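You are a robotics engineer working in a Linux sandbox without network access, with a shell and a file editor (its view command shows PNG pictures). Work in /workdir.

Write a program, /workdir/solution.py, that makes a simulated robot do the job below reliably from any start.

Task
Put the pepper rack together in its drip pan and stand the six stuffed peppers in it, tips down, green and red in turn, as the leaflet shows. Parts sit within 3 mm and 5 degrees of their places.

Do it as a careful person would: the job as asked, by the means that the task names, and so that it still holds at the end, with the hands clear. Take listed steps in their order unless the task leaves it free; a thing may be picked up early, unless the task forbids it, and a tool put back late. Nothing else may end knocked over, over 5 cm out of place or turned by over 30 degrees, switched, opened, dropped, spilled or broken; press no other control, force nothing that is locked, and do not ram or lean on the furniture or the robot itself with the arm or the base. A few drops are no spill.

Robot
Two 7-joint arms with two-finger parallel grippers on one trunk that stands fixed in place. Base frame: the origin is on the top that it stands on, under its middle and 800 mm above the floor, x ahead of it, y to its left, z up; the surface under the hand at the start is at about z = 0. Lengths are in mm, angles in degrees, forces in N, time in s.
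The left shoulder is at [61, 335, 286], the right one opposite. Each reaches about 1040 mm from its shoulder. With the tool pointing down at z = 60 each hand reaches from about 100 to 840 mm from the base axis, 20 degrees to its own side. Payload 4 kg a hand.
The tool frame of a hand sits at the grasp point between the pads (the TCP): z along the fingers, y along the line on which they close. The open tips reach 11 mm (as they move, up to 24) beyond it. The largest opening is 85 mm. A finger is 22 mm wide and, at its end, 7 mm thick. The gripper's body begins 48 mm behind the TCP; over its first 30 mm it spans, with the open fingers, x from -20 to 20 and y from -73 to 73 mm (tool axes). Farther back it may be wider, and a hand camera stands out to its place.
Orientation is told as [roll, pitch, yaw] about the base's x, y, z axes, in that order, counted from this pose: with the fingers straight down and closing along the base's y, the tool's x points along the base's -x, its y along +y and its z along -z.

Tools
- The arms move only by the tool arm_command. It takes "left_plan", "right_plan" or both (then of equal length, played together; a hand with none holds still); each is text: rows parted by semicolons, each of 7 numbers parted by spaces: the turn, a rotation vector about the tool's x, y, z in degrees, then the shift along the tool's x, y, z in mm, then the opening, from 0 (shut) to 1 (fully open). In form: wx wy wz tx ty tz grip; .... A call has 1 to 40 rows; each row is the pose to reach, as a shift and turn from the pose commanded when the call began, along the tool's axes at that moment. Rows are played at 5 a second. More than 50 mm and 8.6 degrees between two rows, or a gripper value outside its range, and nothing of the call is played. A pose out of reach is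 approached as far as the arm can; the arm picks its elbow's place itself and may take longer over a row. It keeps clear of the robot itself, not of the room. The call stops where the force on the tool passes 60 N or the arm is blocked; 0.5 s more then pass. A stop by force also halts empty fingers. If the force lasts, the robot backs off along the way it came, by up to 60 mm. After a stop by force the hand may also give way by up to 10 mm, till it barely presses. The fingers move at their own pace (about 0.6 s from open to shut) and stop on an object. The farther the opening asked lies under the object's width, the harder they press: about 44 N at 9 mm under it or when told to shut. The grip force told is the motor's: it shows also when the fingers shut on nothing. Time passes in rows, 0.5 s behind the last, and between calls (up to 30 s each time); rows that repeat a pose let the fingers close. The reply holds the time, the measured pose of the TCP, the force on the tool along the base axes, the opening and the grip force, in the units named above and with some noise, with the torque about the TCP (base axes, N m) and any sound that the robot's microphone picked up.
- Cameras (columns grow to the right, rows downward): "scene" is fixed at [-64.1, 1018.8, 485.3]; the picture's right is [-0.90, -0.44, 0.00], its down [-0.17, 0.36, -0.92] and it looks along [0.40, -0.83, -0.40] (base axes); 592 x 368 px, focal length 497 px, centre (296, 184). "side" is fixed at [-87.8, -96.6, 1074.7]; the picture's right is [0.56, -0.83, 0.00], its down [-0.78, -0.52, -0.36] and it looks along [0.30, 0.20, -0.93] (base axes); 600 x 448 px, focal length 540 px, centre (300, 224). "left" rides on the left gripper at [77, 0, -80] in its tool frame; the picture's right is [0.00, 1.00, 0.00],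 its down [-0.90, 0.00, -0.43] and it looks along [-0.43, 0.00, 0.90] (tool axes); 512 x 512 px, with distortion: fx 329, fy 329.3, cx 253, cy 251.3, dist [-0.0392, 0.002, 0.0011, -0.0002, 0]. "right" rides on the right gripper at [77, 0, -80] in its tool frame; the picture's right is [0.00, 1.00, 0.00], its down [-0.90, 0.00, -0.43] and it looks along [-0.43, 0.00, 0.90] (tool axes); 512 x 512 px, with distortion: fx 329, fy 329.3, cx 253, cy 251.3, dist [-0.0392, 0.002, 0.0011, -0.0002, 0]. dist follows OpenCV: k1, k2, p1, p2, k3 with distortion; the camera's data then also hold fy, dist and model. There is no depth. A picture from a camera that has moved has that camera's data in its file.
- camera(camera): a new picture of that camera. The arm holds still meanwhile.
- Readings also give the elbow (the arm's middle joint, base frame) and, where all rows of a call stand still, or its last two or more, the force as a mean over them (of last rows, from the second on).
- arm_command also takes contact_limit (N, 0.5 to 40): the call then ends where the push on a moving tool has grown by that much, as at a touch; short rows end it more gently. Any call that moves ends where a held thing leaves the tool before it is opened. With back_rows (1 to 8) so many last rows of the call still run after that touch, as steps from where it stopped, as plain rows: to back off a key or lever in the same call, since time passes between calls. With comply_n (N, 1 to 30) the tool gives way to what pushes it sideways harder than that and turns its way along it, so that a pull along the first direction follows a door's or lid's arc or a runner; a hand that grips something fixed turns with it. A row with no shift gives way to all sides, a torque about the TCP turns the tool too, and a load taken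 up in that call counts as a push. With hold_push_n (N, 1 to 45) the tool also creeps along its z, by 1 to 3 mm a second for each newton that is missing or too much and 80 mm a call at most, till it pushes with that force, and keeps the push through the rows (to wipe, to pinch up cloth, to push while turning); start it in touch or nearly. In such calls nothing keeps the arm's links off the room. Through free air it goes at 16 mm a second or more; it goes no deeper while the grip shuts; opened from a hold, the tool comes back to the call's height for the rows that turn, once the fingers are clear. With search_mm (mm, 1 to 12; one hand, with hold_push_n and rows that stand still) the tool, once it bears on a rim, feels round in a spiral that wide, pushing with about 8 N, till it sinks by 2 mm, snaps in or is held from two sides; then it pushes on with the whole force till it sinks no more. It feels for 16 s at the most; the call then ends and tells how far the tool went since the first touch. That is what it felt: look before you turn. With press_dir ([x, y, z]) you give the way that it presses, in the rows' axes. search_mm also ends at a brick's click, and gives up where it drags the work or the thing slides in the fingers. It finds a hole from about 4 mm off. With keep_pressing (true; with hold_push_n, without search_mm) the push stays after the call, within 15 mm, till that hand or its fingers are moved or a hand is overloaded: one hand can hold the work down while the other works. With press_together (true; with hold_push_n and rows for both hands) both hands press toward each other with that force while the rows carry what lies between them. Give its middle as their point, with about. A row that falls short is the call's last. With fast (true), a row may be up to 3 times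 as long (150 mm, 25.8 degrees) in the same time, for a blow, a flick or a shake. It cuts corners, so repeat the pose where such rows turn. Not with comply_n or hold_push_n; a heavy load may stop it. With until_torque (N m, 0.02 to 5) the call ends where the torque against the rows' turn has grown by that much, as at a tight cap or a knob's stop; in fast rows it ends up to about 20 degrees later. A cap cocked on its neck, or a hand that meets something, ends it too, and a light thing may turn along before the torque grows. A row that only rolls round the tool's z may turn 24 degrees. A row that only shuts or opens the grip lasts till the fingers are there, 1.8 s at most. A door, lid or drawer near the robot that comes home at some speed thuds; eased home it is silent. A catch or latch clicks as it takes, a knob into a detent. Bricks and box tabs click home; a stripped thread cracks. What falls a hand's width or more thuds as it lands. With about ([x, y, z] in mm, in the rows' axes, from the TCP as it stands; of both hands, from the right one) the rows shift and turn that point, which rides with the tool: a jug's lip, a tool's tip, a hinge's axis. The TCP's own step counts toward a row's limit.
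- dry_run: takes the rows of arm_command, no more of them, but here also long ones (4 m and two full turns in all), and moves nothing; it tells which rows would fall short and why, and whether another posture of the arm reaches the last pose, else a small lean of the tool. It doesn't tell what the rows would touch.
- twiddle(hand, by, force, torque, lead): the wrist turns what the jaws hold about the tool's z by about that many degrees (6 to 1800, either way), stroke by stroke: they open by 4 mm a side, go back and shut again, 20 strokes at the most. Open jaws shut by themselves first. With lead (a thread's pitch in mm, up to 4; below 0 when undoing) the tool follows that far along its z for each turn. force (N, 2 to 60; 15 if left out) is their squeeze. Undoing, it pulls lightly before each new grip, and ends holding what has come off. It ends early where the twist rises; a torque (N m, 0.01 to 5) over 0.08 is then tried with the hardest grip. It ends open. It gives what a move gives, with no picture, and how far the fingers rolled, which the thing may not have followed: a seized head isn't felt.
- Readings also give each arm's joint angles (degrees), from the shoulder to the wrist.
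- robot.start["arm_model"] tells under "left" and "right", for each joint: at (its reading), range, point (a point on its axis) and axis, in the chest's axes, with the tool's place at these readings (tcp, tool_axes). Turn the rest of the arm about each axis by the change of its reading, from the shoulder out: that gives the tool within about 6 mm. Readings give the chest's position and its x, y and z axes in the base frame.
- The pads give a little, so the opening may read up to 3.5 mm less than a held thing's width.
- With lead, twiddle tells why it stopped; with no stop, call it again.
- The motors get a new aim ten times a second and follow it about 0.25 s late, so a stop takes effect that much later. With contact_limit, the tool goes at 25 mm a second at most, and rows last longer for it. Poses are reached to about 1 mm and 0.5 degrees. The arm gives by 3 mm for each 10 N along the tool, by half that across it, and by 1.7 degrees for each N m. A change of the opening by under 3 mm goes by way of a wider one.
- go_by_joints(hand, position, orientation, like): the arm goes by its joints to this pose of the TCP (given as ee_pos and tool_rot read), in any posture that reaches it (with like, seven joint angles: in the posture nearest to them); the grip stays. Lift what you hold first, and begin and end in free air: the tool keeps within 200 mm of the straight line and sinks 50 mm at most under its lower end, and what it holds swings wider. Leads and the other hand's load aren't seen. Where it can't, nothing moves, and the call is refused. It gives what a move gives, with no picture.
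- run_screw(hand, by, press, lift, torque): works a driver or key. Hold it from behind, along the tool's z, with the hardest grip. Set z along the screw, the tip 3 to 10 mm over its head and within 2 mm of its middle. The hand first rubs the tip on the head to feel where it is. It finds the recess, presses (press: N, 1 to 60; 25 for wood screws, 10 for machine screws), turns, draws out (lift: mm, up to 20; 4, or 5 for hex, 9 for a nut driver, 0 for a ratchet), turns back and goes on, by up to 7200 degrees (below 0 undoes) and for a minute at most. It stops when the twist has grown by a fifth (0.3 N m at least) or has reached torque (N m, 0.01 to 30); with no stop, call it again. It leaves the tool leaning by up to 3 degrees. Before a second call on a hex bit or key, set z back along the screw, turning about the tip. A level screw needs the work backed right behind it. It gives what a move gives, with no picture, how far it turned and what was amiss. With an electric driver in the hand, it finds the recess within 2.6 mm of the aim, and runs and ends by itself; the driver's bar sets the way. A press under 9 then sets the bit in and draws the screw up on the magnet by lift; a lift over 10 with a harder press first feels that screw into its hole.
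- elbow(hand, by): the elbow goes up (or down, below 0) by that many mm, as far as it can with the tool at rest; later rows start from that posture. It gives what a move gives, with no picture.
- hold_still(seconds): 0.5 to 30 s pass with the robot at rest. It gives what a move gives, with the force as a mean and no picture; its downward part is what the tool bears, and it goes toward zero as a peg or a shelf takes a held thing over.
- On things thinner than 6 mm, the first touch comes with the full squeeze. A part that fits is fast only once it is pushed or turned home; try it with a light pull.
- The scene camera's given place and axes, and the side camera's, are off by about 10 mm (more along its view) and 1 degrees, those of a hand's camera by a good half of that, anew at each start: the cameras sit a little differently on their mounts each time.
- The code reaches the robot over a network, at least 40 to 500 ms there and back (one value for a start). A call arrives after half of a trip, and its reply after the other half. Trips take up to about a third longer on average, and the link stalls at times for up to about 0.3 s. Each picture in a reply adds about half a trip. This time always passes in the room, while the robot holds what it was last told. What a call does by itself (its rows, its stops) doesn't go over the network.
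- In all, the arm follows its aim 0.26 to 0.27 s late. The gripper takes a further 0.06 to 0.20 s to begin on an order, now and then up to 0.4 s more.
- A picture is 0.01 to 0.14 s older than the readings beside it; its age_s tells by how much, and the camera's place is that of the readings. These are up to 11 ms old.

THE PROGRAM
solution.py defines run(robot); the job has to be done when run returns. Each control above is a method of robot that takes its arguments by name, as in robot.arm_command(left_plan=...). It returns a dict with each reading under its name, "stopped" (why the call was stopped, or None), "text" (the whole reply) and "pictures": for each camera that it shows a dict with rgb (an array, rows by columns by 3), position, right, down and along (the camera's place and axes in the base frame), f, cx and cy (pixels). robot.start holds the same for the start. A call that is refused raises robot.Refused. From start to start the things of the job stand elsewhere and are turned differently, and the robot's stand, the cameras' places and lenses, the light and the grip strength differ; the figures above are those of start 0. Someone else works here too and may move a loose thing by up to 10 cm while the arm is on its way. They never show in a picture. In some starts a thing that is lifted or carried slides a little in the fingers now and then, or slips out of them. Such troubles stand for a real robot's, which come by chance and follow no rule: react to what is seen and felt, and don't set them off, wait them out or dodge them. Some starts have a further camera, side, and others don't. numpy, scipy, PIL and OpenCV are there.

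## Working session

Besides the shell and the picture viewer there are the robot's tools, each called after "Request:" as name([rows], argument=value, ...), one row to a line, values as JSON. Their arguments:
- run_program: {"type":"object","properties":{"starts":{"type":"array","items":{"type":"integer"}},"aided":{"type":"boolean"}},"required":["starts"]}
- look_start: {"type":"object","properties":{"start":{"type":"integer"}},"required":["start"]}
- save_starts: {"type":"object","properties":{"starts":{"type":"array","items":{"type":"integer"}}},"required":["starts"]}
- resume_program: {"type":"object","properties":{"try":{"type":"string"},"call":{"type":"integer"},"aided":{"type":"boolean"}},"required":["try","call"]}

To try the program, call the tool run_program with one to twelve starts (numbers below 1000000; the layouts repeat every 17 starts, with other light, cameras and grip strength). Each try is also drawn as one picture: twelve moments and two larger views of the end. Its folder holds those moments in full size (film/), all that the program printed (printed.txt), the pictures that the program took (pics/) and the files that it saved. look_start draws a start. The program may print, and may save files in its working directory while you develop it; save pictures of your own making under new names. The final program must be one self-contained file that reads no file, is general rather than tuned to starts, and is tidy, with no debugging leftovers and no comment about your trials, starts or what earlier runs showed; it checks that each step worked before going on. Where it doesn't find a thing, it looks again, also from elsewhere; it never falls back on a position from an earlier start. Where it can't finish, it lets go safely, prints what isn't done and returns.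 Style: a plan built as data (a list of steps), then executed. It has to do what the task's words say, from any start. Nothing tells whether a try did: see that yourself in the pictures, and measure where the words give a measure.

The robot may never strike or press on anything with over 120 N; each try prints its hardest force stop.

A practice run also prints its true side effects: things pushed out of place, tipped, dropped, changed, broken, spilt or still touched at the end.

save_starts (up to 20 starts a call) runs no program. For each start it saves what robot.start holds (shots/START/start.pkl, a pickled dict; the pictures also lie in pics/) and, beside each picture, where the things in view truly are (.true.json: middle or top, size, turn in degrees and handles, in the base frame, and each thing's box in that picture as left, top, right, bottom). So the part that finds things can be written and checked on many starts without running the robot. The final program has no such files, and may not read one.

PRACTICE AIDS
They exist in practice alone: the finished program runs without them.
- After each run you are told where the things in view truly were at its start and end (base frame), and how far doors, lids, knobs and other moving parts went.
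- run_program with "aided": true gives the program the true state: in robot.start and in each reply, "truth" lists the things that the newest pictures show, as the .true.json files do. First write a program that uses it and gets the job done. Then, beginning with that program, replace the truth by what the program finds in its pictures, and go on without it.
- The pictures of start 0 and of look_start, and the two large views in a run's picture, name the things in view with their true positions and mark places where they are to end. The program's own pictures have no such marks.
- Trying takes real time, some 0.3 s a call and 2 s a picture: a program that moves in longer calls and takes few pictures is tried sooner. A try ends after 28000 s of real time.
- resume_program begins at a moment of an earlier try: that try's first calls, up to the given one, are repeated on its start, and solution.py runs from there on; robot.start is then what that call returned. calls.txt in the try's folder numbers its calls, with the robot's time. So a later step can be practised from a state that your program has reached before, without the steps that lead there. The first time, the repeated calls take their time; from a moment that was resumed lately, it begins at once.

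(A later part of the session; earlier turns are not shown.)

```bash
cd /workdir; wc -l src/*; cat src/10_geometry.py src/20_chain.py
```

```text
  104 src/10_geometry.py
  119 src/20_chain.py
  257 src/30_vision.py
  249 src/40_arm.py
  195 src/50_parts.py
  229 src/60_search.py
  213 src/70_table.py
  300 src/80_job.py
   49 src/90_plan.py
 1715 total
"""Put the pepper rack together in its drip pan and stand six stuffed peppers in it.

The left hand seats every part. The right hand lifts what lies flat and passes it over upright,
and its camera watches the left hand's work. Poses are 4 x 4 matrices in the base frame; lengths
are in mm, angles in degrees and forces in N.
"""
from contextlib import suppress
from dataclasses import dataclass, field, replace
from itertools import product

import cv2
import numpy as np
from scipy.ndimage import gaussian_filter1d
from scipy.spatial.transform import Rotation


class Trouble(Exception):
    """A step did not work out. It may be tried again after a fresh look."""


class NoWay(Trouble):
    """An arm has no clear way to its goal."""


# ---------------------------------------------------------------------------------------------
# Poses
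# ---------------------------------------------------------------------------------------------

X, Y, Z = np.eye(3)
inverse = np.linalg.inv


def shift(*offset):
    pose = np.eye(4)
    pose[:3, 3] = np.ravel(offset)
    return pose


def turn(rotation_vector):
    pose = np.eye(4)
    pose[:3, :3] = Rotation.from_rotvec(rotation_vector, degrees=True).as_matrix()
    return pose


def pose_of(axes, position):
    pose = shift(position)
    pose[:3, :3] = Rotation.from_matrix(axes).as_matrix()
    return pose


def twist(values):
    """The pose of six values: a rotation vector, then a shift."""
    return shift(values[3:]) @ turn(values[:3])


def untwist(pose):
    return np.r_[Rotation.from_matrix(pose[:3, :3]).as_rotvec(degrees=True), pose[:3, 3]]


def between(first, second, share):
    return first @ twist(share * untwist(inverse(first) @ second))


def place(x, y, z, yaw):
    return shift(x, y, z) @ turn(yaw * Z)


def carry(pose, points):
    return np.asarray(points, float) @ pose[:3, :3].T + pose[:3, 3]


def raised(pose, height):
    return shift(height * Z) @ pose


def heading(pose):
    return np.degrees(np.arctan2(pose[..., 1, 0], pose[..., 0, 0]))


def slope(pose):
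    """The angle between a pose's z axis and the vertical."""
    return np.degrees(np.arccos(np.clip(pose[2, 2], -1, 1)))


def distance(a, b):
    return np.linalg.norm(a[:3, 3] - b[:3, 3])


def unit(vectors):
    return vectors / np.maximum(np.linalg.norm(vectors, axis=-1, keepdims=True), 1e-9)


def grid(xs, ys, zs):
    return np.array(list(product(xs, ys, zs)), float)


def ring(radius, z, count=32):
    angles = np.arange(count) * 2 * np.pi / count
    return np.c_[radius * np.cos(angles), radius * np.sin(angles), np.full(count, z)]


HALF_TURN = turn(180 * Z)
TOOL_DOWN = np.diag([-1.0, 1.0, -1.0, 1.0])



# ---------------------------------------------------------------------------------------------
# The shape of an arm
# ---------------------------------------------------------------------------------------------

def finger_reach(opening):
    """How far the finger tips lie beyond the TCP."""
    return float(np.interp(opening, [0, 15, 30, 45, 56, 70, 85], [23.6, 23.4, 22.5, 20.7, 18.7, 15.3, 10.3]))


def hand_balls(opening):
    """Balls (x, y, z, radius) in the tool frame that stand for the fingers, the gripper and its camera."""
    half, tip = opening / 2, finger_reach(opening)
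    finger = [(x, half + 3.7, tip - 3.7, 3.7) for x in (-7, 0, 7)]
    finger += [(x, half + radius, tip - back, radius) for x in (-5, 5) for back, radius in ((14, 6.5), (27, 8))]
    finger += [(0, half + 8, tip - 48, 18), (0, half / 2 + 28, -68, 22), (0, 20, -90, 30), (56, 28, -158, 22)]
    middle = [(82, 0, -93, 23), (50, 0, -112, 20), (-36, 0, -100, 21), (56, 0, -158, 22)]
    middle += [(0, 0, -120, 42), (0, 0, -165, 46)]
    return np.r_[finger, np.multiply(finger, [1, -1, 1, 1]), middle]


def moved_balls(poses, balls):
    """Balls carried by a pose, or by each of a stack of poses."""
    centres = balls[:, :3] @ np.swapaxes(poses[..., :3, :3], -1, -2) + poses[..., None, :3, 3]
    return np.concatenate([centres, np.broadcast_to(balls[:, 3:], centres.shape[:-1] + (1,))], axis=-1)


def gap_between(balls, others):
    offsets = balls[..., :, None, :3] - others[..., None, :, :3]
    return (np.linalg.norm(offsets, axis=-1) - balls[..., :, None, 3] - others[..., None, :, 3]).min(axis=(-1, -2))


@dataclass
class Box:
    pose: np.ndarray
    half: tuple

    def moved(self, pose):
        return Box(pose @ self.pose, self.half)

    def corners(self):
        return carry(self.pose, grid(*[(-half, half) for half in self.half]))

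    def gap(self, balls):
        beyond = np.abs((balls[..., :3] - self.pose[:3, 3]) @ self.pose[:3, :3]) - self.half
        outside = np.linalg.norm(np.maximum(beyond, 0), axis=-1) + np.minimum(beyond.max(axis=-1), 0)
        return (outside - balls[..., 3]).min(axis=-1)


def block(xs, ys, zs):
    spans = np.array([xs, ys, zs], float)
    return Box(shift(spans.mean(axis=1)), tuple(np.ptp(spans, axis=1) / 2))


class Chain:
    """One arm's joints. Its methods take stacks of postures, each of seven joint angles."""

    LINKS = [(0, 1, 55), (1, 3, 56), (3, 5, 54), (5, 6, 48)]

    def __init__(self, start, name):
        model = start["arm_model"][name]
        chest = pose_of(np.transpose(start["chest axes"]), start["chest position"])
        self.zero = np.array(model["at"], float)
        self.points = carry(chest, model["point"])
        self.axes = unit(np.array(model["axis"]) @ chest[:3, :3].T)
        self.tool = chest @ pose_of(np.transpose(model["tool_axes"]), model["tcp"])
        self.lowest, self.highest = np.array(model["range"], float).T
        self.lowest[5] = 8.0

    def forward(self, postures):
        """The tool's poses, a point on each joint's axis, and the axes."""
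        angles = np.radians(postures - self.zero)[..., None, None]
        skew = np.cross(np.eye(3), self.axes[:, None])
        turns = np.eye(3) + np.sin(angles) * skew + (1 - np.cos(angles)) * (skew @ skew)
        steps = np.zeros(turns.shape[:2] + (4, 4))
        steps[..., :3, :3], steps[..., 3, 3] = turns, 1
        steps[..., :3, 3] = self.points - np.einsum("njab,jb->nja", turns, self.points)
        for joint in range(1, 7):
            steps[:, joint] = steps[:, joint - 1] @ steps[:, joint]
        points = np.einsum("njab,jb->nja", steps[..., :3, :3], self.points) + steps[..., :3, 3]
        return steps[:, 6] @ self.tool, points, np.einsum("njab,jb->nja", steps[..., :3, :3], self.axes)

    def follow(self, postures, targets, rounds=3, freedom=np.ones(7)):
        """The postures at some targets, got with the least joint motion, and whether they are within reach."""
        for _ in range(rounds + 1):
            tools, points, axes = self.forward(postures)
            turns = Rotation.from_matrix(targets[..., :3, :3] @ np.swapaxes(tools[:, :3, :3], 1, 2))
            errors = np.c_[(targets[..., :3, 3] - tools[:, :3, 3]) / 1000, turns.as_rotvec()]
            effects = np.concatenate([np.cross(axes, tools[:, None, :3, 3] - points) / 1000, axes], axis=2)
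            effects *= freedom[:, None]
            pulls = np.linalg.solve(np.swapaxes(effects, 1, 2) @ effects + 1e-5 * np.eye(6), errors[..., None])
            steps = np.degrees(effects @ pulls)[..., 0] * freedom
            postures = postures + steps / np.maximum(np.abs(steps).max(axis=1, keepdims=True) / 20, 1)
        return postures, np.linalg.norm(errors, axis=1) < 2e-3

    def solve(self, targets, swivels):
        """Postures with the elbow up, each swung out by about its swivel angle."""
        seeds = np.tile([0.0, 20, 0, 100, 0, 60, 0], (len(targets), 1))
        seeds[:, 2] = swivels
        tools = self.forward(seeds)[0]
        across = np.swapaxes(tools[:, :3, :3], 1, 2) @ targets[:, :3, :3]
        seeds[:, 6] = heading(across) * np.sign(self.axes[6] @ self.tool[:3, 2])
        postures, reached = self.follow(seeds, targets, 16, np.array([1, 1, 0.1, 1, 1, 1, 1]))
        postures[:, 6] = (postures[:, 6] + 180) % 360 - 180
        return postures, reached

    def play(self, postures):
        """How far the joints are from the ends of their ranges."""
        return np.minimum(postures - self.lowest, self.highest - postures).min(axis=-1)

    def link_balls(self, points):
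        """Balls along the links: first six for the foot, then six for each link towards the wrist."""
        points = points.copy()
        points[:, 0, 2] = 0
        shares = np.linspace(0, 1, 6)[:, None]
        runs = [np.pad(points[:, a, None] * (1 - shares) + points[:, b, None] * shares, [(0, 0), (0, 0), (0, 1)],
                       constant_values=radius) for a, b, radius in self.LINKS]
        return np.concatenate(runs, axis=1)
```

```bash
cd /workdir; cat src/30_vision.py
```

```text
# ---------------------------------------------------------------------------------------------
# Pictures
# ---------------------------------------------------------------------------------------------

CAMERA_TILT = 25.45
CAMERA_MOUNT = shift(77, 0, -80) @ turn(-CAMERA_TILT * Y) @ turn(90 * Z)
WOOD_COLOUR = np.array([170.0, 116.0, 82.0])


def hand_solids(opening):
    """Convex solids in the tool frame that enclose the fingers and the front of the gripper."""
    half, tip = opening / 2, finger_reach(opening)
    solids = [grid((-35, 35), (-40, 40), (-75, -66))]
    for side in (-1, 1):
        solids.append(grid((-12, 12), (side * (half - 0.7), side * (half + 9)), (tip + 1.5, tip - 40)))
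        solids.append(grid((-12, 12), (side * half, side * (half + 14)), (tip - 7, tip - 40)))
        solids.append(np.r_[grid((-20, 20), (side * (half - 4), side * (half + 24)), [tip - 36]),
                            grid((-20, 20), (side * 5, side * 75), [-70])])
    return solids


class Picture:
    """A hand camera's picture, without its distortion and balanced on the colour of the table."""

    def __init__(self, data, arm):
        self.arm, self.tool = arm, arm.pose
        self.focal = np.array([data["f"], data.get("fy", data["f"])], float)
        self.centre = np.array([data["cx"], data["cy"]], float)
        lens = np.array([[self.focal[0], 0, self.centre[0]], [0, self.focal[1], self.centre[1]], [0, 0, 1]])
        raw = np.asarray(data["rgb"], np.float32)
        self.size = raw.shape[1::-1]
        maps = cv2.initUndistortRectifyMap(lens, np.array(data.get("dist", [0] * 5), float), None, lens,
                                           self.size, cv2.CV_32FC1)
        self.rgb = cv2.remap(raw, *maps, cv2.INTER_CUBIC, borderMode=cv2.BORDER_REPLICATE) * self._gains(raw)
        self.fingers = [carry(each.pose, solid) for each in (arm, arm.other) for solid in hand_solids(each.width)]
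        self.links = np.r_[arm.balls()[:12], arm.other.balls()]

    @staticmethod
    def _gains(raw):
        red, green, blue = np.moveaxis(raw[::4, ::4], 2, 0)
        share = (green - blue) / np.maximum(red - blue, 1)
        wood = (red > 1.45 * blue) & (red > 45) & (share > 0.2) & (share < 0.6)
        if wood.mean() < 0.03:
            return np.ones(3, np.float32)
        return (WOOD_COLOUR / np.median(raw[::4, ::4][wood], axis=0)).astype(np.float32)

    @property
    def camera(self):
        return self.tool @ self.arm.mount

    def project(self, points, camera=None):
        camera = self.camera if camera is None else camera
        local = (points - camera[:3, 3]) @ camera[:3, :3]
        return local[..., :2] / np.maximum(local[..., 2:], 5.0) * self.focal + self.centre

    def free_view(self, hidden_by=()):
        """The mask of the pixels that neither the robot nor any of some convex solids covers."""
        mask = np.zeros(self.size[::-1], np.uint8)
        mask[4:-4, 4:-4] = 1
        camera = self.camera
        for solid in self.fingers + list(hidden_by):
            if hull := hull_of(self, camera, solid):
                cv2.fillConvexPoly(mask, hull[1].round().astype(np.int32), 0)
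        for ball in self.links[self.links[:, 3] >= 20]:
            rim = ball[:3] + ring(ball[3], 0, 12) @ camera[:3, :3].T
            if (ball[:3] - camera[:3, 3]) @ camera[:3, 2] > ball[3]:
                cv2.fillConvexPoly(mask, self.project(rim).astype(np.int32), 0)
        return cv2.erode(mask, np.ones((3, 3), np.uint8))

    def sample(self, image, pixels):
        pixels = pixels.astype(np.float32)
        return cv2.remap(image, pixels[..., 0], pixels[..., 1], cv2.INTER_LINEAR)

    def find_edges(self, pixels, normals, reach, contrast):
        """Along each normal: the offset of the most telling edge within reach, and its strength."""
        steps = np.arange(-reach - 2.5, reach + 2.51, 0.5)
        profiles = self.sample(self.rgb, pixels[:, None] + steps[None, :, None] * normals[:, None])
        slopes = 2 * gaussian_filter1d(profiles, 1.5, axis=1, order=1)
        strength = np.linalg.norm(slopes, axis=2) / 3 ** 0.5 if contrast is None else slopes @ contrast
        before, here, after = strength[:, 3:-5], strength[:, 4:-4], strength[:, 5:-3]
        steps = steps[4:-4]
        peaks = np.where((here >= before) & (here > after), here * np.exp(-0.5 * (steps / reach) ** 2), 0)
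        best = (np.arange(len(pixels)), peaks.argmax(axis=1))
        bend = np.minimum(before[best] - 2 * here[best] + after[best], -1e-6)
        offsets = steps[best[1]] + 0.5 * np.clip((before[best] - after[best]) / (2 * bend), -1, 1)
        return offsets, np.where(peaks[best] > 0, here[best], 0)


# ---------------------------------------------------------------------------------------------
# Fitting a shape's outline to the edges in pictures
# ---------------------------------------------------------------------------------------------

EDGE_FLOOR = 2.0


@dataclass
class Shape:
    """What shows of a thing: convex solids and flat faces (each a cloud of corners), and holes (two mouths each).

    The contrast tells how the colour changes outwards across an edge, if that is known. Shown picks
    the trustworthy points of the outline for an eye at some place.
    """
    solids: list
    faces: list = field(default_factory=list)
    holes: list = field(default_factory=list)
    contrast: object = None
    shown: object = None

    def outline(self, picture, camera):
        """Points of the outline seen from a camera (posed in the shape's frame), and their outward normals."""
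        def hulls_of(clouds):
            return [hull for cloud in clouds if (hull := hull_of(picture, camera, cloud))]

        points, normals = [np.zeros((0, 3))], [np.zeros((0, 2))]
        solids = hulls_of(self.solids)
        for corners, pixels in solids + hulls_of(self.faces):
            spots, places, outward = walk_round(corners, pixels)
            keep = ~covered(places, [other for _, other in solids if other is not pixels])
            points.append(spots[keep])
            normals.append(outward[keep])
        for mouths in (hulls_of(hole) for hole in self.holes if unit(camera[:3, 3] - hole[0][0])[2] > 0.25):
            if len(mouths) == 2:
                spots, places, outward = walk_round(*mouths[0])
                keep = covered(places, [mouths[1][1]], 0.6)
                points.append(spots[keep])
                normals.append(-outward[keep])
        points, normals = np.concatenate(points), np.concatenate(normals)
        keep = slice(None) if self.shown is None else self.shown(points, camera[:3, 3])
        return points[keep], normals[keep]


def hull_of(picture, camera, corners):
    """The corners (with their depths) round the part of a cloud that is near the picture, and their pixels."""
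    pixels, depths = picture.project(corners, camera), (corners - camera[:3, 3]) @ camera[:3, 2]
    near = np.flatnonzero((depths > 15) & (np.abs(pixels - picture.centre).max(axis=1) < 2 * max(picture.size)))
    if len(near) < 3:
        return None
    order = near[cv2.convexHull(pixels[near].astype(np.float32), returnPoints=False).ravel()]
    return (np.c_[corners[order], depths[order]], pixels[order]) if len(order) > 2 else None


def walk_round(corners, pixels, spacing=4.0):
    """Evenly spaced points round a projected polygon: in space, in the picture, and their normals."""
    sides = np.roll(pixels, -1, axis=0) - pixels
    lengths = np.linalg.norm(sides, axis=1)
    ends = np.cumsum(lengths)
    marks = np.arange(spacing / 2, ends[-1], spacing)
    index = np.searchsorted(ends, marks)
    share = (1 - (ends[index] - marks) / lengths[index])[:, None]
    first, second = corners[index], np.roll(corners, -1, axis=0)[index]
    in_space = share * first[:, 3:] / (share * first[:, 3:] + (1 - share) * second[:, 3:])
    return ((first + in_space * (second - first))[:, :3], pixels[index] + share * sides[index],
            unit(sides[index][:, ::-1] * [1, -1]))


def covered(places, polygons, margin=1.0):
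    """Which picture points lie in any of some convex polygons, or within a margin of one."""
    inside = np.zeros(len(places), bool)
    for polygon in polygons:
        outward = unit((np.roll(polygon, -1, axis=0) - polygon)[:, ::-1] * [1, -1])
        inside |= (places @ outward.T - (polygon * outward).sum(axis=1)).max(axis=1) < margin
    return inside


class Match:
    """The edges found in one picture near a posed shape's outline."""

    def __init__(self, picture, shape, pose, reach, mask):
        camera = inverse(pose) @ picture.camera
        points, normals = shape.outline(picture, camera)
        pixels = picture.project(points, camera)
        column, row = np.clip(pixels, 0, np.array(picture.size) - 1).astype(int).T
        seen = mask[row, column] > 0
        self.picture, self.count = picture, int(seen.sum())
        points, normals, pixels = points[seen], normals[seen], pixels[seen]
        offsets, strength = np.zeros((2, 0))
        if self.count:
            offsets, strength = picture.find_edges(pixels, normals, reach, shape.contrast)
        found = strength > EDGE_FLOOR
        self.points, self.normals = points[found], normals[found]
        self.edges = (pixels + offsets[:, None] * normals)[found]
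        self.weights = np.sqrt(np.minimum(strength[found] / (4 * EDGE_FLOOR), 1))

    def gaps(self, pose, camera=None):
        pixels = self.picture.project(carry(pose, self.points), camera)
        return ((pixels - self.edges) * self.normals).sum(axis=1)

    def agreeing(self, pose):
        ranges = np.linalg.norm(carry(pose, self.points) - self.picture.camera[:3, 3], axis=1)
        return int((np.abs(self.gaps(pose)) < np.maximum(1.0, 0.6 * self.picture.focal[0] / ranges)).sum())


@dataclass
class Fit:
    pose: np.ndarray
    agreement: float
    count: int

    def good(self, agreement=0.6, count=25):
        return self.agreement >= agreement and self.count >= count


def merit(fit):
    return fit.agreement * fit.count / (fit.count + 10)


def best_of(fits):
    return max(fits, key=merit, default=Fit(np.eye(4), 0, 0))


def closeness(shape, pose, pictures, masks):
    """A rough measure of how near a posed shape's outline lies to strong edges."""
    matches = [Match(picture, shape, pose, 8, mask) for picture, mask in zip(pictures, masks)]
    near = sum((match.weights * np.exp(-(match.gaps(pose) / 4) ** 2)).sum() for match in matches)
    return near / (sum(match.count for match in matches) + 10)


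def narrow_down(residuals, values, reach):
    """Least squares that discounts gaps far beyond the reach, and draws each value towards zero."""
    ones = np.eye(len(values))
    for scale in (0.5, 0.3, 0.2, 0.2, 0.2):
        gaps = residuals(values)
        slopes = np.array([(residuals(values + 1e-3 * one) - gaps) / 1e-3 for one in ones])
        weighted = slopes / (1 + (gaps / (0.1 + scale * reach)) ** 2)
        values = values - np.linalg.solve(weighted @ slopes.T + ones, weighted @ gaps + values)
    return values


def fit_shape(shape, guess, pictures, play, reaches=(8, 5, 3, 2), hidden_by=(), axes=np.eye(4)):
    """Refine a pose, by the nearest edges first and by farther ones if those don't agree.

    Play is how far the pose may be off, as a twist in the axes given in the shape's frame.
    """
    play = np.array(play, float)
    free = play > 0

    def posed(values):
        change = np.zeros(6)
        change[free] = values * play[free]
        return guess @ axes @ twist(change) @ inverse(axes)

    def residuals(values):
        pose = posed(values)
        return np.concatenate([match.gaps(pose) * match.weights for match in matches])

    fits, masks = [], [picture.free_view(hidden_by) for picture in pictures]
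    for first in sorted({len(reaches) - 2, (len(reaches) - 2) // 2, 0}, reverse=True):
        values = np.zeros(free.sum())
        for reach in reaches[first:]:
            matches = [Match(picture, shape, posed(values), reach, mask) for picture, mask in zip(pictures, masks)]
            values = narrow_down(residuals, values, reach)
        pose, count = posed(values), sum(match.count for match in matches)
        fits.append(Fit(pose, sum(match.agreeing(pose) for match in matches) / max(count, 1), count))
        if fits[-1].good(0.9):
            break
    return best_of(fits)
```

```bash
cd /workdir; cat src/40_arm.py
```

```text
# ---------------------------------------------------------------------------------------------
# An arm and its basic moves
# ---------------------------------------------------------------------------------------------

FULL_OPENING = 85.0


class Arm:
    """One arm: its readings, the part in its hand (posed in the tool frame) and its commands."""

    def __init__(self, robot, name):
        self.robot, self.name, self.chain = robot, name, Chain(robot.start, name)
        self.mount, self.other = CAMERA_MOUNT, None
        self.load = self.grip = self.way_out = None
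        self._read(robot.start)
        self.aim, self.opening = self.pose, min(self.width, FULL_OPENING)

    def _read(self, reply):
        axes = Rotation.from_euler("xyz", reply[f"{self.name}_tool_rot"], degrees=True).as_matrix()
        self.pose = pose_of(axes, reply[f"{self.name}_ee_pos"]) @ TOOL_DOWN
        self.joints = np.array(reply[f"{self.name}_joint angles"], float)
        self.width = float(reply[f"{self.name}_width"])

    def _call(self, command, target, **arguments):
        """Send a command and take in its reply. Tells whether the command was cut short.

        Rows count from the commanded pose, which is not told. Short moves land closest to it, so
        their readings do the most to keep the aim true.
        """
        try:
            reply = command(**arguments)
        except self.robot.Refused as refusal:
            raise Trouble(f"the {self.name} arm refused a move: {refusal}") from refusal
        self._read(reply)
        self.other._read(reply)
        short = any("out of reach" in key for key in reply)
        trust = 1 if short or reply["stopped"] else 0.6 if 3 < distance(target, self.aim) < 40 else 0.15
        self.aim = between(target, self.pose, trust)
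        for arm in (self, self.other):
            if arm.load and arm.width < arm.opening + 1.5:
                lost, arm.load = arm.load, None
                raise Trouble(f"the {lost.kind.name} slipped out of the {arm.name} hand")
        if short:
            raise Trouble(f"the {self.name} arm fell short of its aim")
        return bool(reply["stopped"])

    def _rows(self, poses, step):
        """Rows of at most a step each along some poses: as many as one call takes, and the poses left over."""
        marks = np.array([np.zeros(6)] + [untwist(inverse(self.aim) @ pose) for pose in poses])
        count = 1 + max(1, np.argmax(np.r_[np.linalg.norm(marks[1:, :3], axis=1) > 170, True]))
        changes = np.diff(marks[:count], axis=0)
        lengths = np.maximum(np.linalg.norm(changes[:, :3], axis=1) / 8, np.linalg.norm(changes[:, 3:], axis=1) / step)
        ends = np.r_[0, np.cumsum(lengths + 1e-6)]
        stops = np.linspace(0, ends[-1], int(np.ceil(ends[-1])) + 1)[1:39]
        rows = np.transpose([np.interp(stops, ends, column) for column in marks[:count].T])
        return rows, poses[int((ends[1:] < stops[-1] + 1e-9).sum()):]

    def _play(self, rows, **options):
        plan = "; ".join(" ".join(f"{value:.3f}" for value in (*row, self.opening / FULL_OPENING)) for row in rows)
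        return self._call(self.robot.arm_command, self.aim @ twist(rows[-1]), **{f"{self.name}_plan": plan}, **options)

    def move(self, *poses, step=40.0):
        """Go through free air, in straight lines from pose to pose."""
        while len(poses):
            rows, poses = self._rows(poses, step)
            if self._play(rows if len(poses) else np.r_[rows, rows[-1:], rows[-1:]]):
                raise Trouble(f"the {self.name} arm was stopped on its way")

    def feel(self, *poses, force, step=4.0):
        """Go slowly through some poses, up to a touch of the given force. Tells whether there was one."""
        while len(poses):
            rows, poses = self._rows(poses, step)
            if self._play(rows, contact_limit=force):
                return True
        return False

    def jiggle(self, push):
        """Press down lightly while going round in small circles, so that a part that bears on a rim slips in."""
        angles = np.radians(np.arange(1, 25) * 45)
        circles = np.c_[np.cos(angles), np.sin(angles), 0 * angles] * np.linspace(1, 2.2, len(angles))[:, None]
        shifts = np.r_[circles, np.zeros((3, 3))] @ self.aim[:3, :3]
        self._play(np.c_[0 * shifts, shifts], hold_push_n=push, press_dir=(-self.aim[2, :3]).tolist())
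        self.aim = self.pose

    def back_out(self):
        """Return to free air from close work."""
        if self.way_out:
            self.move(*self.way_out, step=15.0)
        self.way_out = None

    def swing(self, posture):
        """Go by the joints to a posture."""
        target = self.chain.forward(posture[None])[0][0]
        angles = Rotation.from_matrix((target @ TOOL_DOWN)[:3, :3]).as_euler("xyz", degrees=True)
        if self._call(self.robot.go_by_joints, target, hand=self.name, position=target[:3, 3].tolist(),
                      orientation=angles.tolist(), like=posture.tolist()):
            raise Trouble(f"the {self.name} arm was stopped on its way")
        self._call(self.robot.hold_still, self.aim, seconds=0.5)

    def set_fingers(self, opening):
        if abs(opening - self.opening) > 0.5:
            self.opening = opening
            self._play(np.zeros((2, 6)))

    def let_go(self, opening):
        self.load = None
        self.set_fingers(opening)

    def look(self):
        return Picture(self.robot.camera(camera=self.name)["pictures"][self.name], self)

    def balls(self, posture=None):
        """Balls for the links and the hand, as the arm stands or in another posture."""
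        tools, points, _ = self.chain.forward((self.joints if posture is None else posture)[None])
        return np.r_[self.chain.link_balls(points)[0], moved_balls(tools[0], hand_balls(self.width))]

    def carried(self):
        """The part in the hand, posed in the base frame."""
        return replace(self.load, pose=self.pose @ self.load.pose)


# ---------------------------------------------------------------------------------------------
# Choosing postures and routes
# ---------------------------------------------------------------------------------------------

SWIVELS = (-50, -25, 0, 25)
TRAVEL_MARGIN = 18.0
TABLE_TOP = block((-500, 1500), (-1500, 1500), (-100, 0))
MAST = block((-150, 85), (-50, 50), (0, 125)), block((-150, 30), (-40, 40), (0, 900))
BEHIND_AND_BESIDE = block((-400, -120), (-1500, 1500), (0, 900)), block((-400, 1500), (-1200, -800), (0, 900))


class Planner:
    """Rates the courses that an arm might take among the room's furniture and the things on the table.

    A course is a list of tool poses: the arm travels to the first and goes on in straight lines.
    An arm that is alone has only the other arm's foot to keep clear of.
    """

    def __init__(self, arm, furniture, things, grip=None, load=None, alone=False):
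        self.arm, self.chain = arm, arm.chain
        self.furniture, self.things = [*MAST, *BEHIND_AND_BESIDE, *furniture], [TABLE_TOP, *things]
        self.hand = np.r_[hand_balls(grip.opening), hand_balls(grip.width)] if grip else hand_balls(arm.width)
        load = load or arm.load
        self.load = moved_balls(load.pose, load.kind.balls) if load else np.zeros((0, 4))
        self.others = arm.other.balls()[:6 if alone else None] * [1, 1, 1, 1.25]

    def gaps(self, postures, with_load):
        """For each posture: the room left towards furniture and robot, and towards table and things."""
        tools, points, _ = self.chain.forward(postures)
        links, hand = self.chain.link_balls(points), moved_balls(tools, np.r_[self.hand, self.load])
        moving = np.concatenate([links[:, 7:], hand], axis=1)
        wide = [box.gap(moving) - 8 for box in self.furniture]
        wide += [gap_between(moving, self.others), gap_between(hand, links[:, :10]) - 12]
        bare = moving if with_load else moving[:, :moving.shape[1] - len(self.load)]
        return np.min(wide, axis=0), np.min([box.gap(bare) for box in self.things], axis=0)

    def hand_room(self, tools):
        """For each tool pose: the room between the bare hand and whatever is on the table."""
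        hand = moved_balls(tools, self.hand)
        return np.min([box.gap(hand) for box in self.things], axis=0)

    def _costs(self, postures, courses):
        """The cost of going along each course from a posture at its start: infinite where it can't be done."""
        worst = np.full((3, len(postures)), np.inf)
        for index in range(courses.shape[1]):
            postures, reached = self.chain.follow(postures, courses[:, index], 5 if index else 1)
            play = np.where(reached, self.chain.play(postures), -1)
            worst = np.minimum(worst, [play, *self.gaps(postures, False)])
        play, wide, close = worst
        costs = np.maximum(14 - play, 0) / 2 + np.maximum(40 - wide, 0) / 8 + np.maximum(4 - close, 0) / 2
        return np.where((play > 3) & (wide > 0) & (close > 0.3), costs, np.inf)

    def rate(self, courses):
        """For each course: its cost, in about the seconds that it takes, and the best posture to start it in."""
        courses = np.repeat(np.array(courses), len(SWIVELS), axis=0)
        swivels = np.resize(SWIVELS, len(courses))
        postures, reached = self.chain.solve(courses[:, 0], swivels)
        costs = np.abs(postures - self.arm.joints).max(axis=1) / 40 + np.abs(swivels + 10) / 40
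        usable = reached & (self.chain.play(postures) > 3)
        costs[~usable] = np.inf
        if usable.any():
            costs[usable] += self._costs(postures[usable], courses[usable])
        best = costs.reshape(-1, len(SWIVELS)).argmin(axis=1) + np.arange(0, len(costs), len(SWIVELS))
        return costs[best], postures[best]

    def _clear(self, path):
        gaps = np.min(self.gaps(path, True), axis=0) - TRAVEL_MARGIN
        left, ahead = (np.cumsum(np.r_[0, np.abs(np.diff(way, axis=0)).max(axis=1)]) for way in (path, path[::-1]))
        allowed = np.minimum(np.minimum(gaps[0] + left / 2, gaps[-1] + ahead[::-1] / 2) - 2, 0)
        return (gaps >= allowed).all() and self.chain.play(path[1:]).min() > min(2, self.chain.play(path[0]) - 1)

    def _detours(self, posture):
        """A posture, and some near it with the tool raised, drawn back or taken towards the arm's own side."""
        tool = self.chain.forward(posture[None])[0][0]
        aside = np.sign(self.chain.points[0, 1]) * Y
        offsets = [50 * Z, -100 * tool[:3, 2], 120 * Z, 110 * aside + 30 * Z, 110 * (aside - X) + 60 * Z, 220 * Z]
        postures, reached = self.chain.follow(np.tile(posture, (len(offsets), 1)),
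                                              np.array([shift(offset) @ tool for offset in offsets]), 8)
        return [[]] + [[detour] for detour in postures[reached]]

    def _routes(self, goal):
        """Lists of postures from here to a goal, the shortest first."""
        start = self.arm.joints
        homes = [[]] + [[np.r_[0, 5, 0, 105, 0, 70, roll]] for roll in np.linspace(start[6], goal[6], 3)]
        routes = [[start, *out, *home, *back, goal]
                  for out, home, back in product(self._detours(start), homes, self._detours(goal))]
        return sorted(routes, key=lambda route: np.linalg.norm(np.diff(route, axis=0), axis=1).sum() + 5 * len(route))

    def _glides(self, tools, course, goal):
        """Whether rows along some tool poses keep clear and end in a posture about as good as the goal."""
        path = [self.arm.joints]
        for tool in tools:
            posture, reached = self.chain.follow(path[-1][None], tool, 2)
            if not reached[0]:
                return False
            path.append(posture[0])
        got, planned = self._costs(np.array([path[-1], goal]), np.array([course, course]))
        elbows = self.chain.forward(np.array([path[-1], goal]))[1][:, 3]
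        return self._clear(np.array(path)) and got < planned + 2.5 and np.linalg.norm(elbows[0] - elbows[1]) < 170

    def travel(self, courses, extra_costs=0.0):
        """Go to the start of the best course that can be reached. Returns its index."""
        costs, postures = self.rate(courses)
        costs = costs + extra_costs
        for index in np.argsort(costs)[:min(8, np.isfinite(costs).sum())]:
            for route in self._routes(postures[index]):
                stretches = [np.linspace(first, second, int(np.abs(second - first).max() / 3) + 2)[1:]
                             for first, second in zip(route, route[1:])]
                path = np.concatenate([route[:1], *stretches])
                if not self._clear(path):
                    continue
                tools = [*self.chain.forward(path[1:])[0][:-1], courses[index][0]]
                if self._glides(tools, courses[index], route[-1]):
                    self.arm.move(*tools)
                else:
                    for posture in route[1:]:
                        self.arm.swing(posture)
                return index
        raise NoWay(f"the {self.arm.name} arm has no clear way to its goal")


def viewpoint(target, reach, yaw, slant):
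    """The tool pose whose camera sees a point from some way off, looking down at a slant from the vertical."""
    tool = turn(yaw * Z) @ TOOL_DOWN @ turn((CAMERA_TILT - slant - 5) * Y)
    spot = carry(tool @ CAMERA_MOUNT @ turn(5 * X), reach * Z)
    return shift(target - spot) @ tool
```

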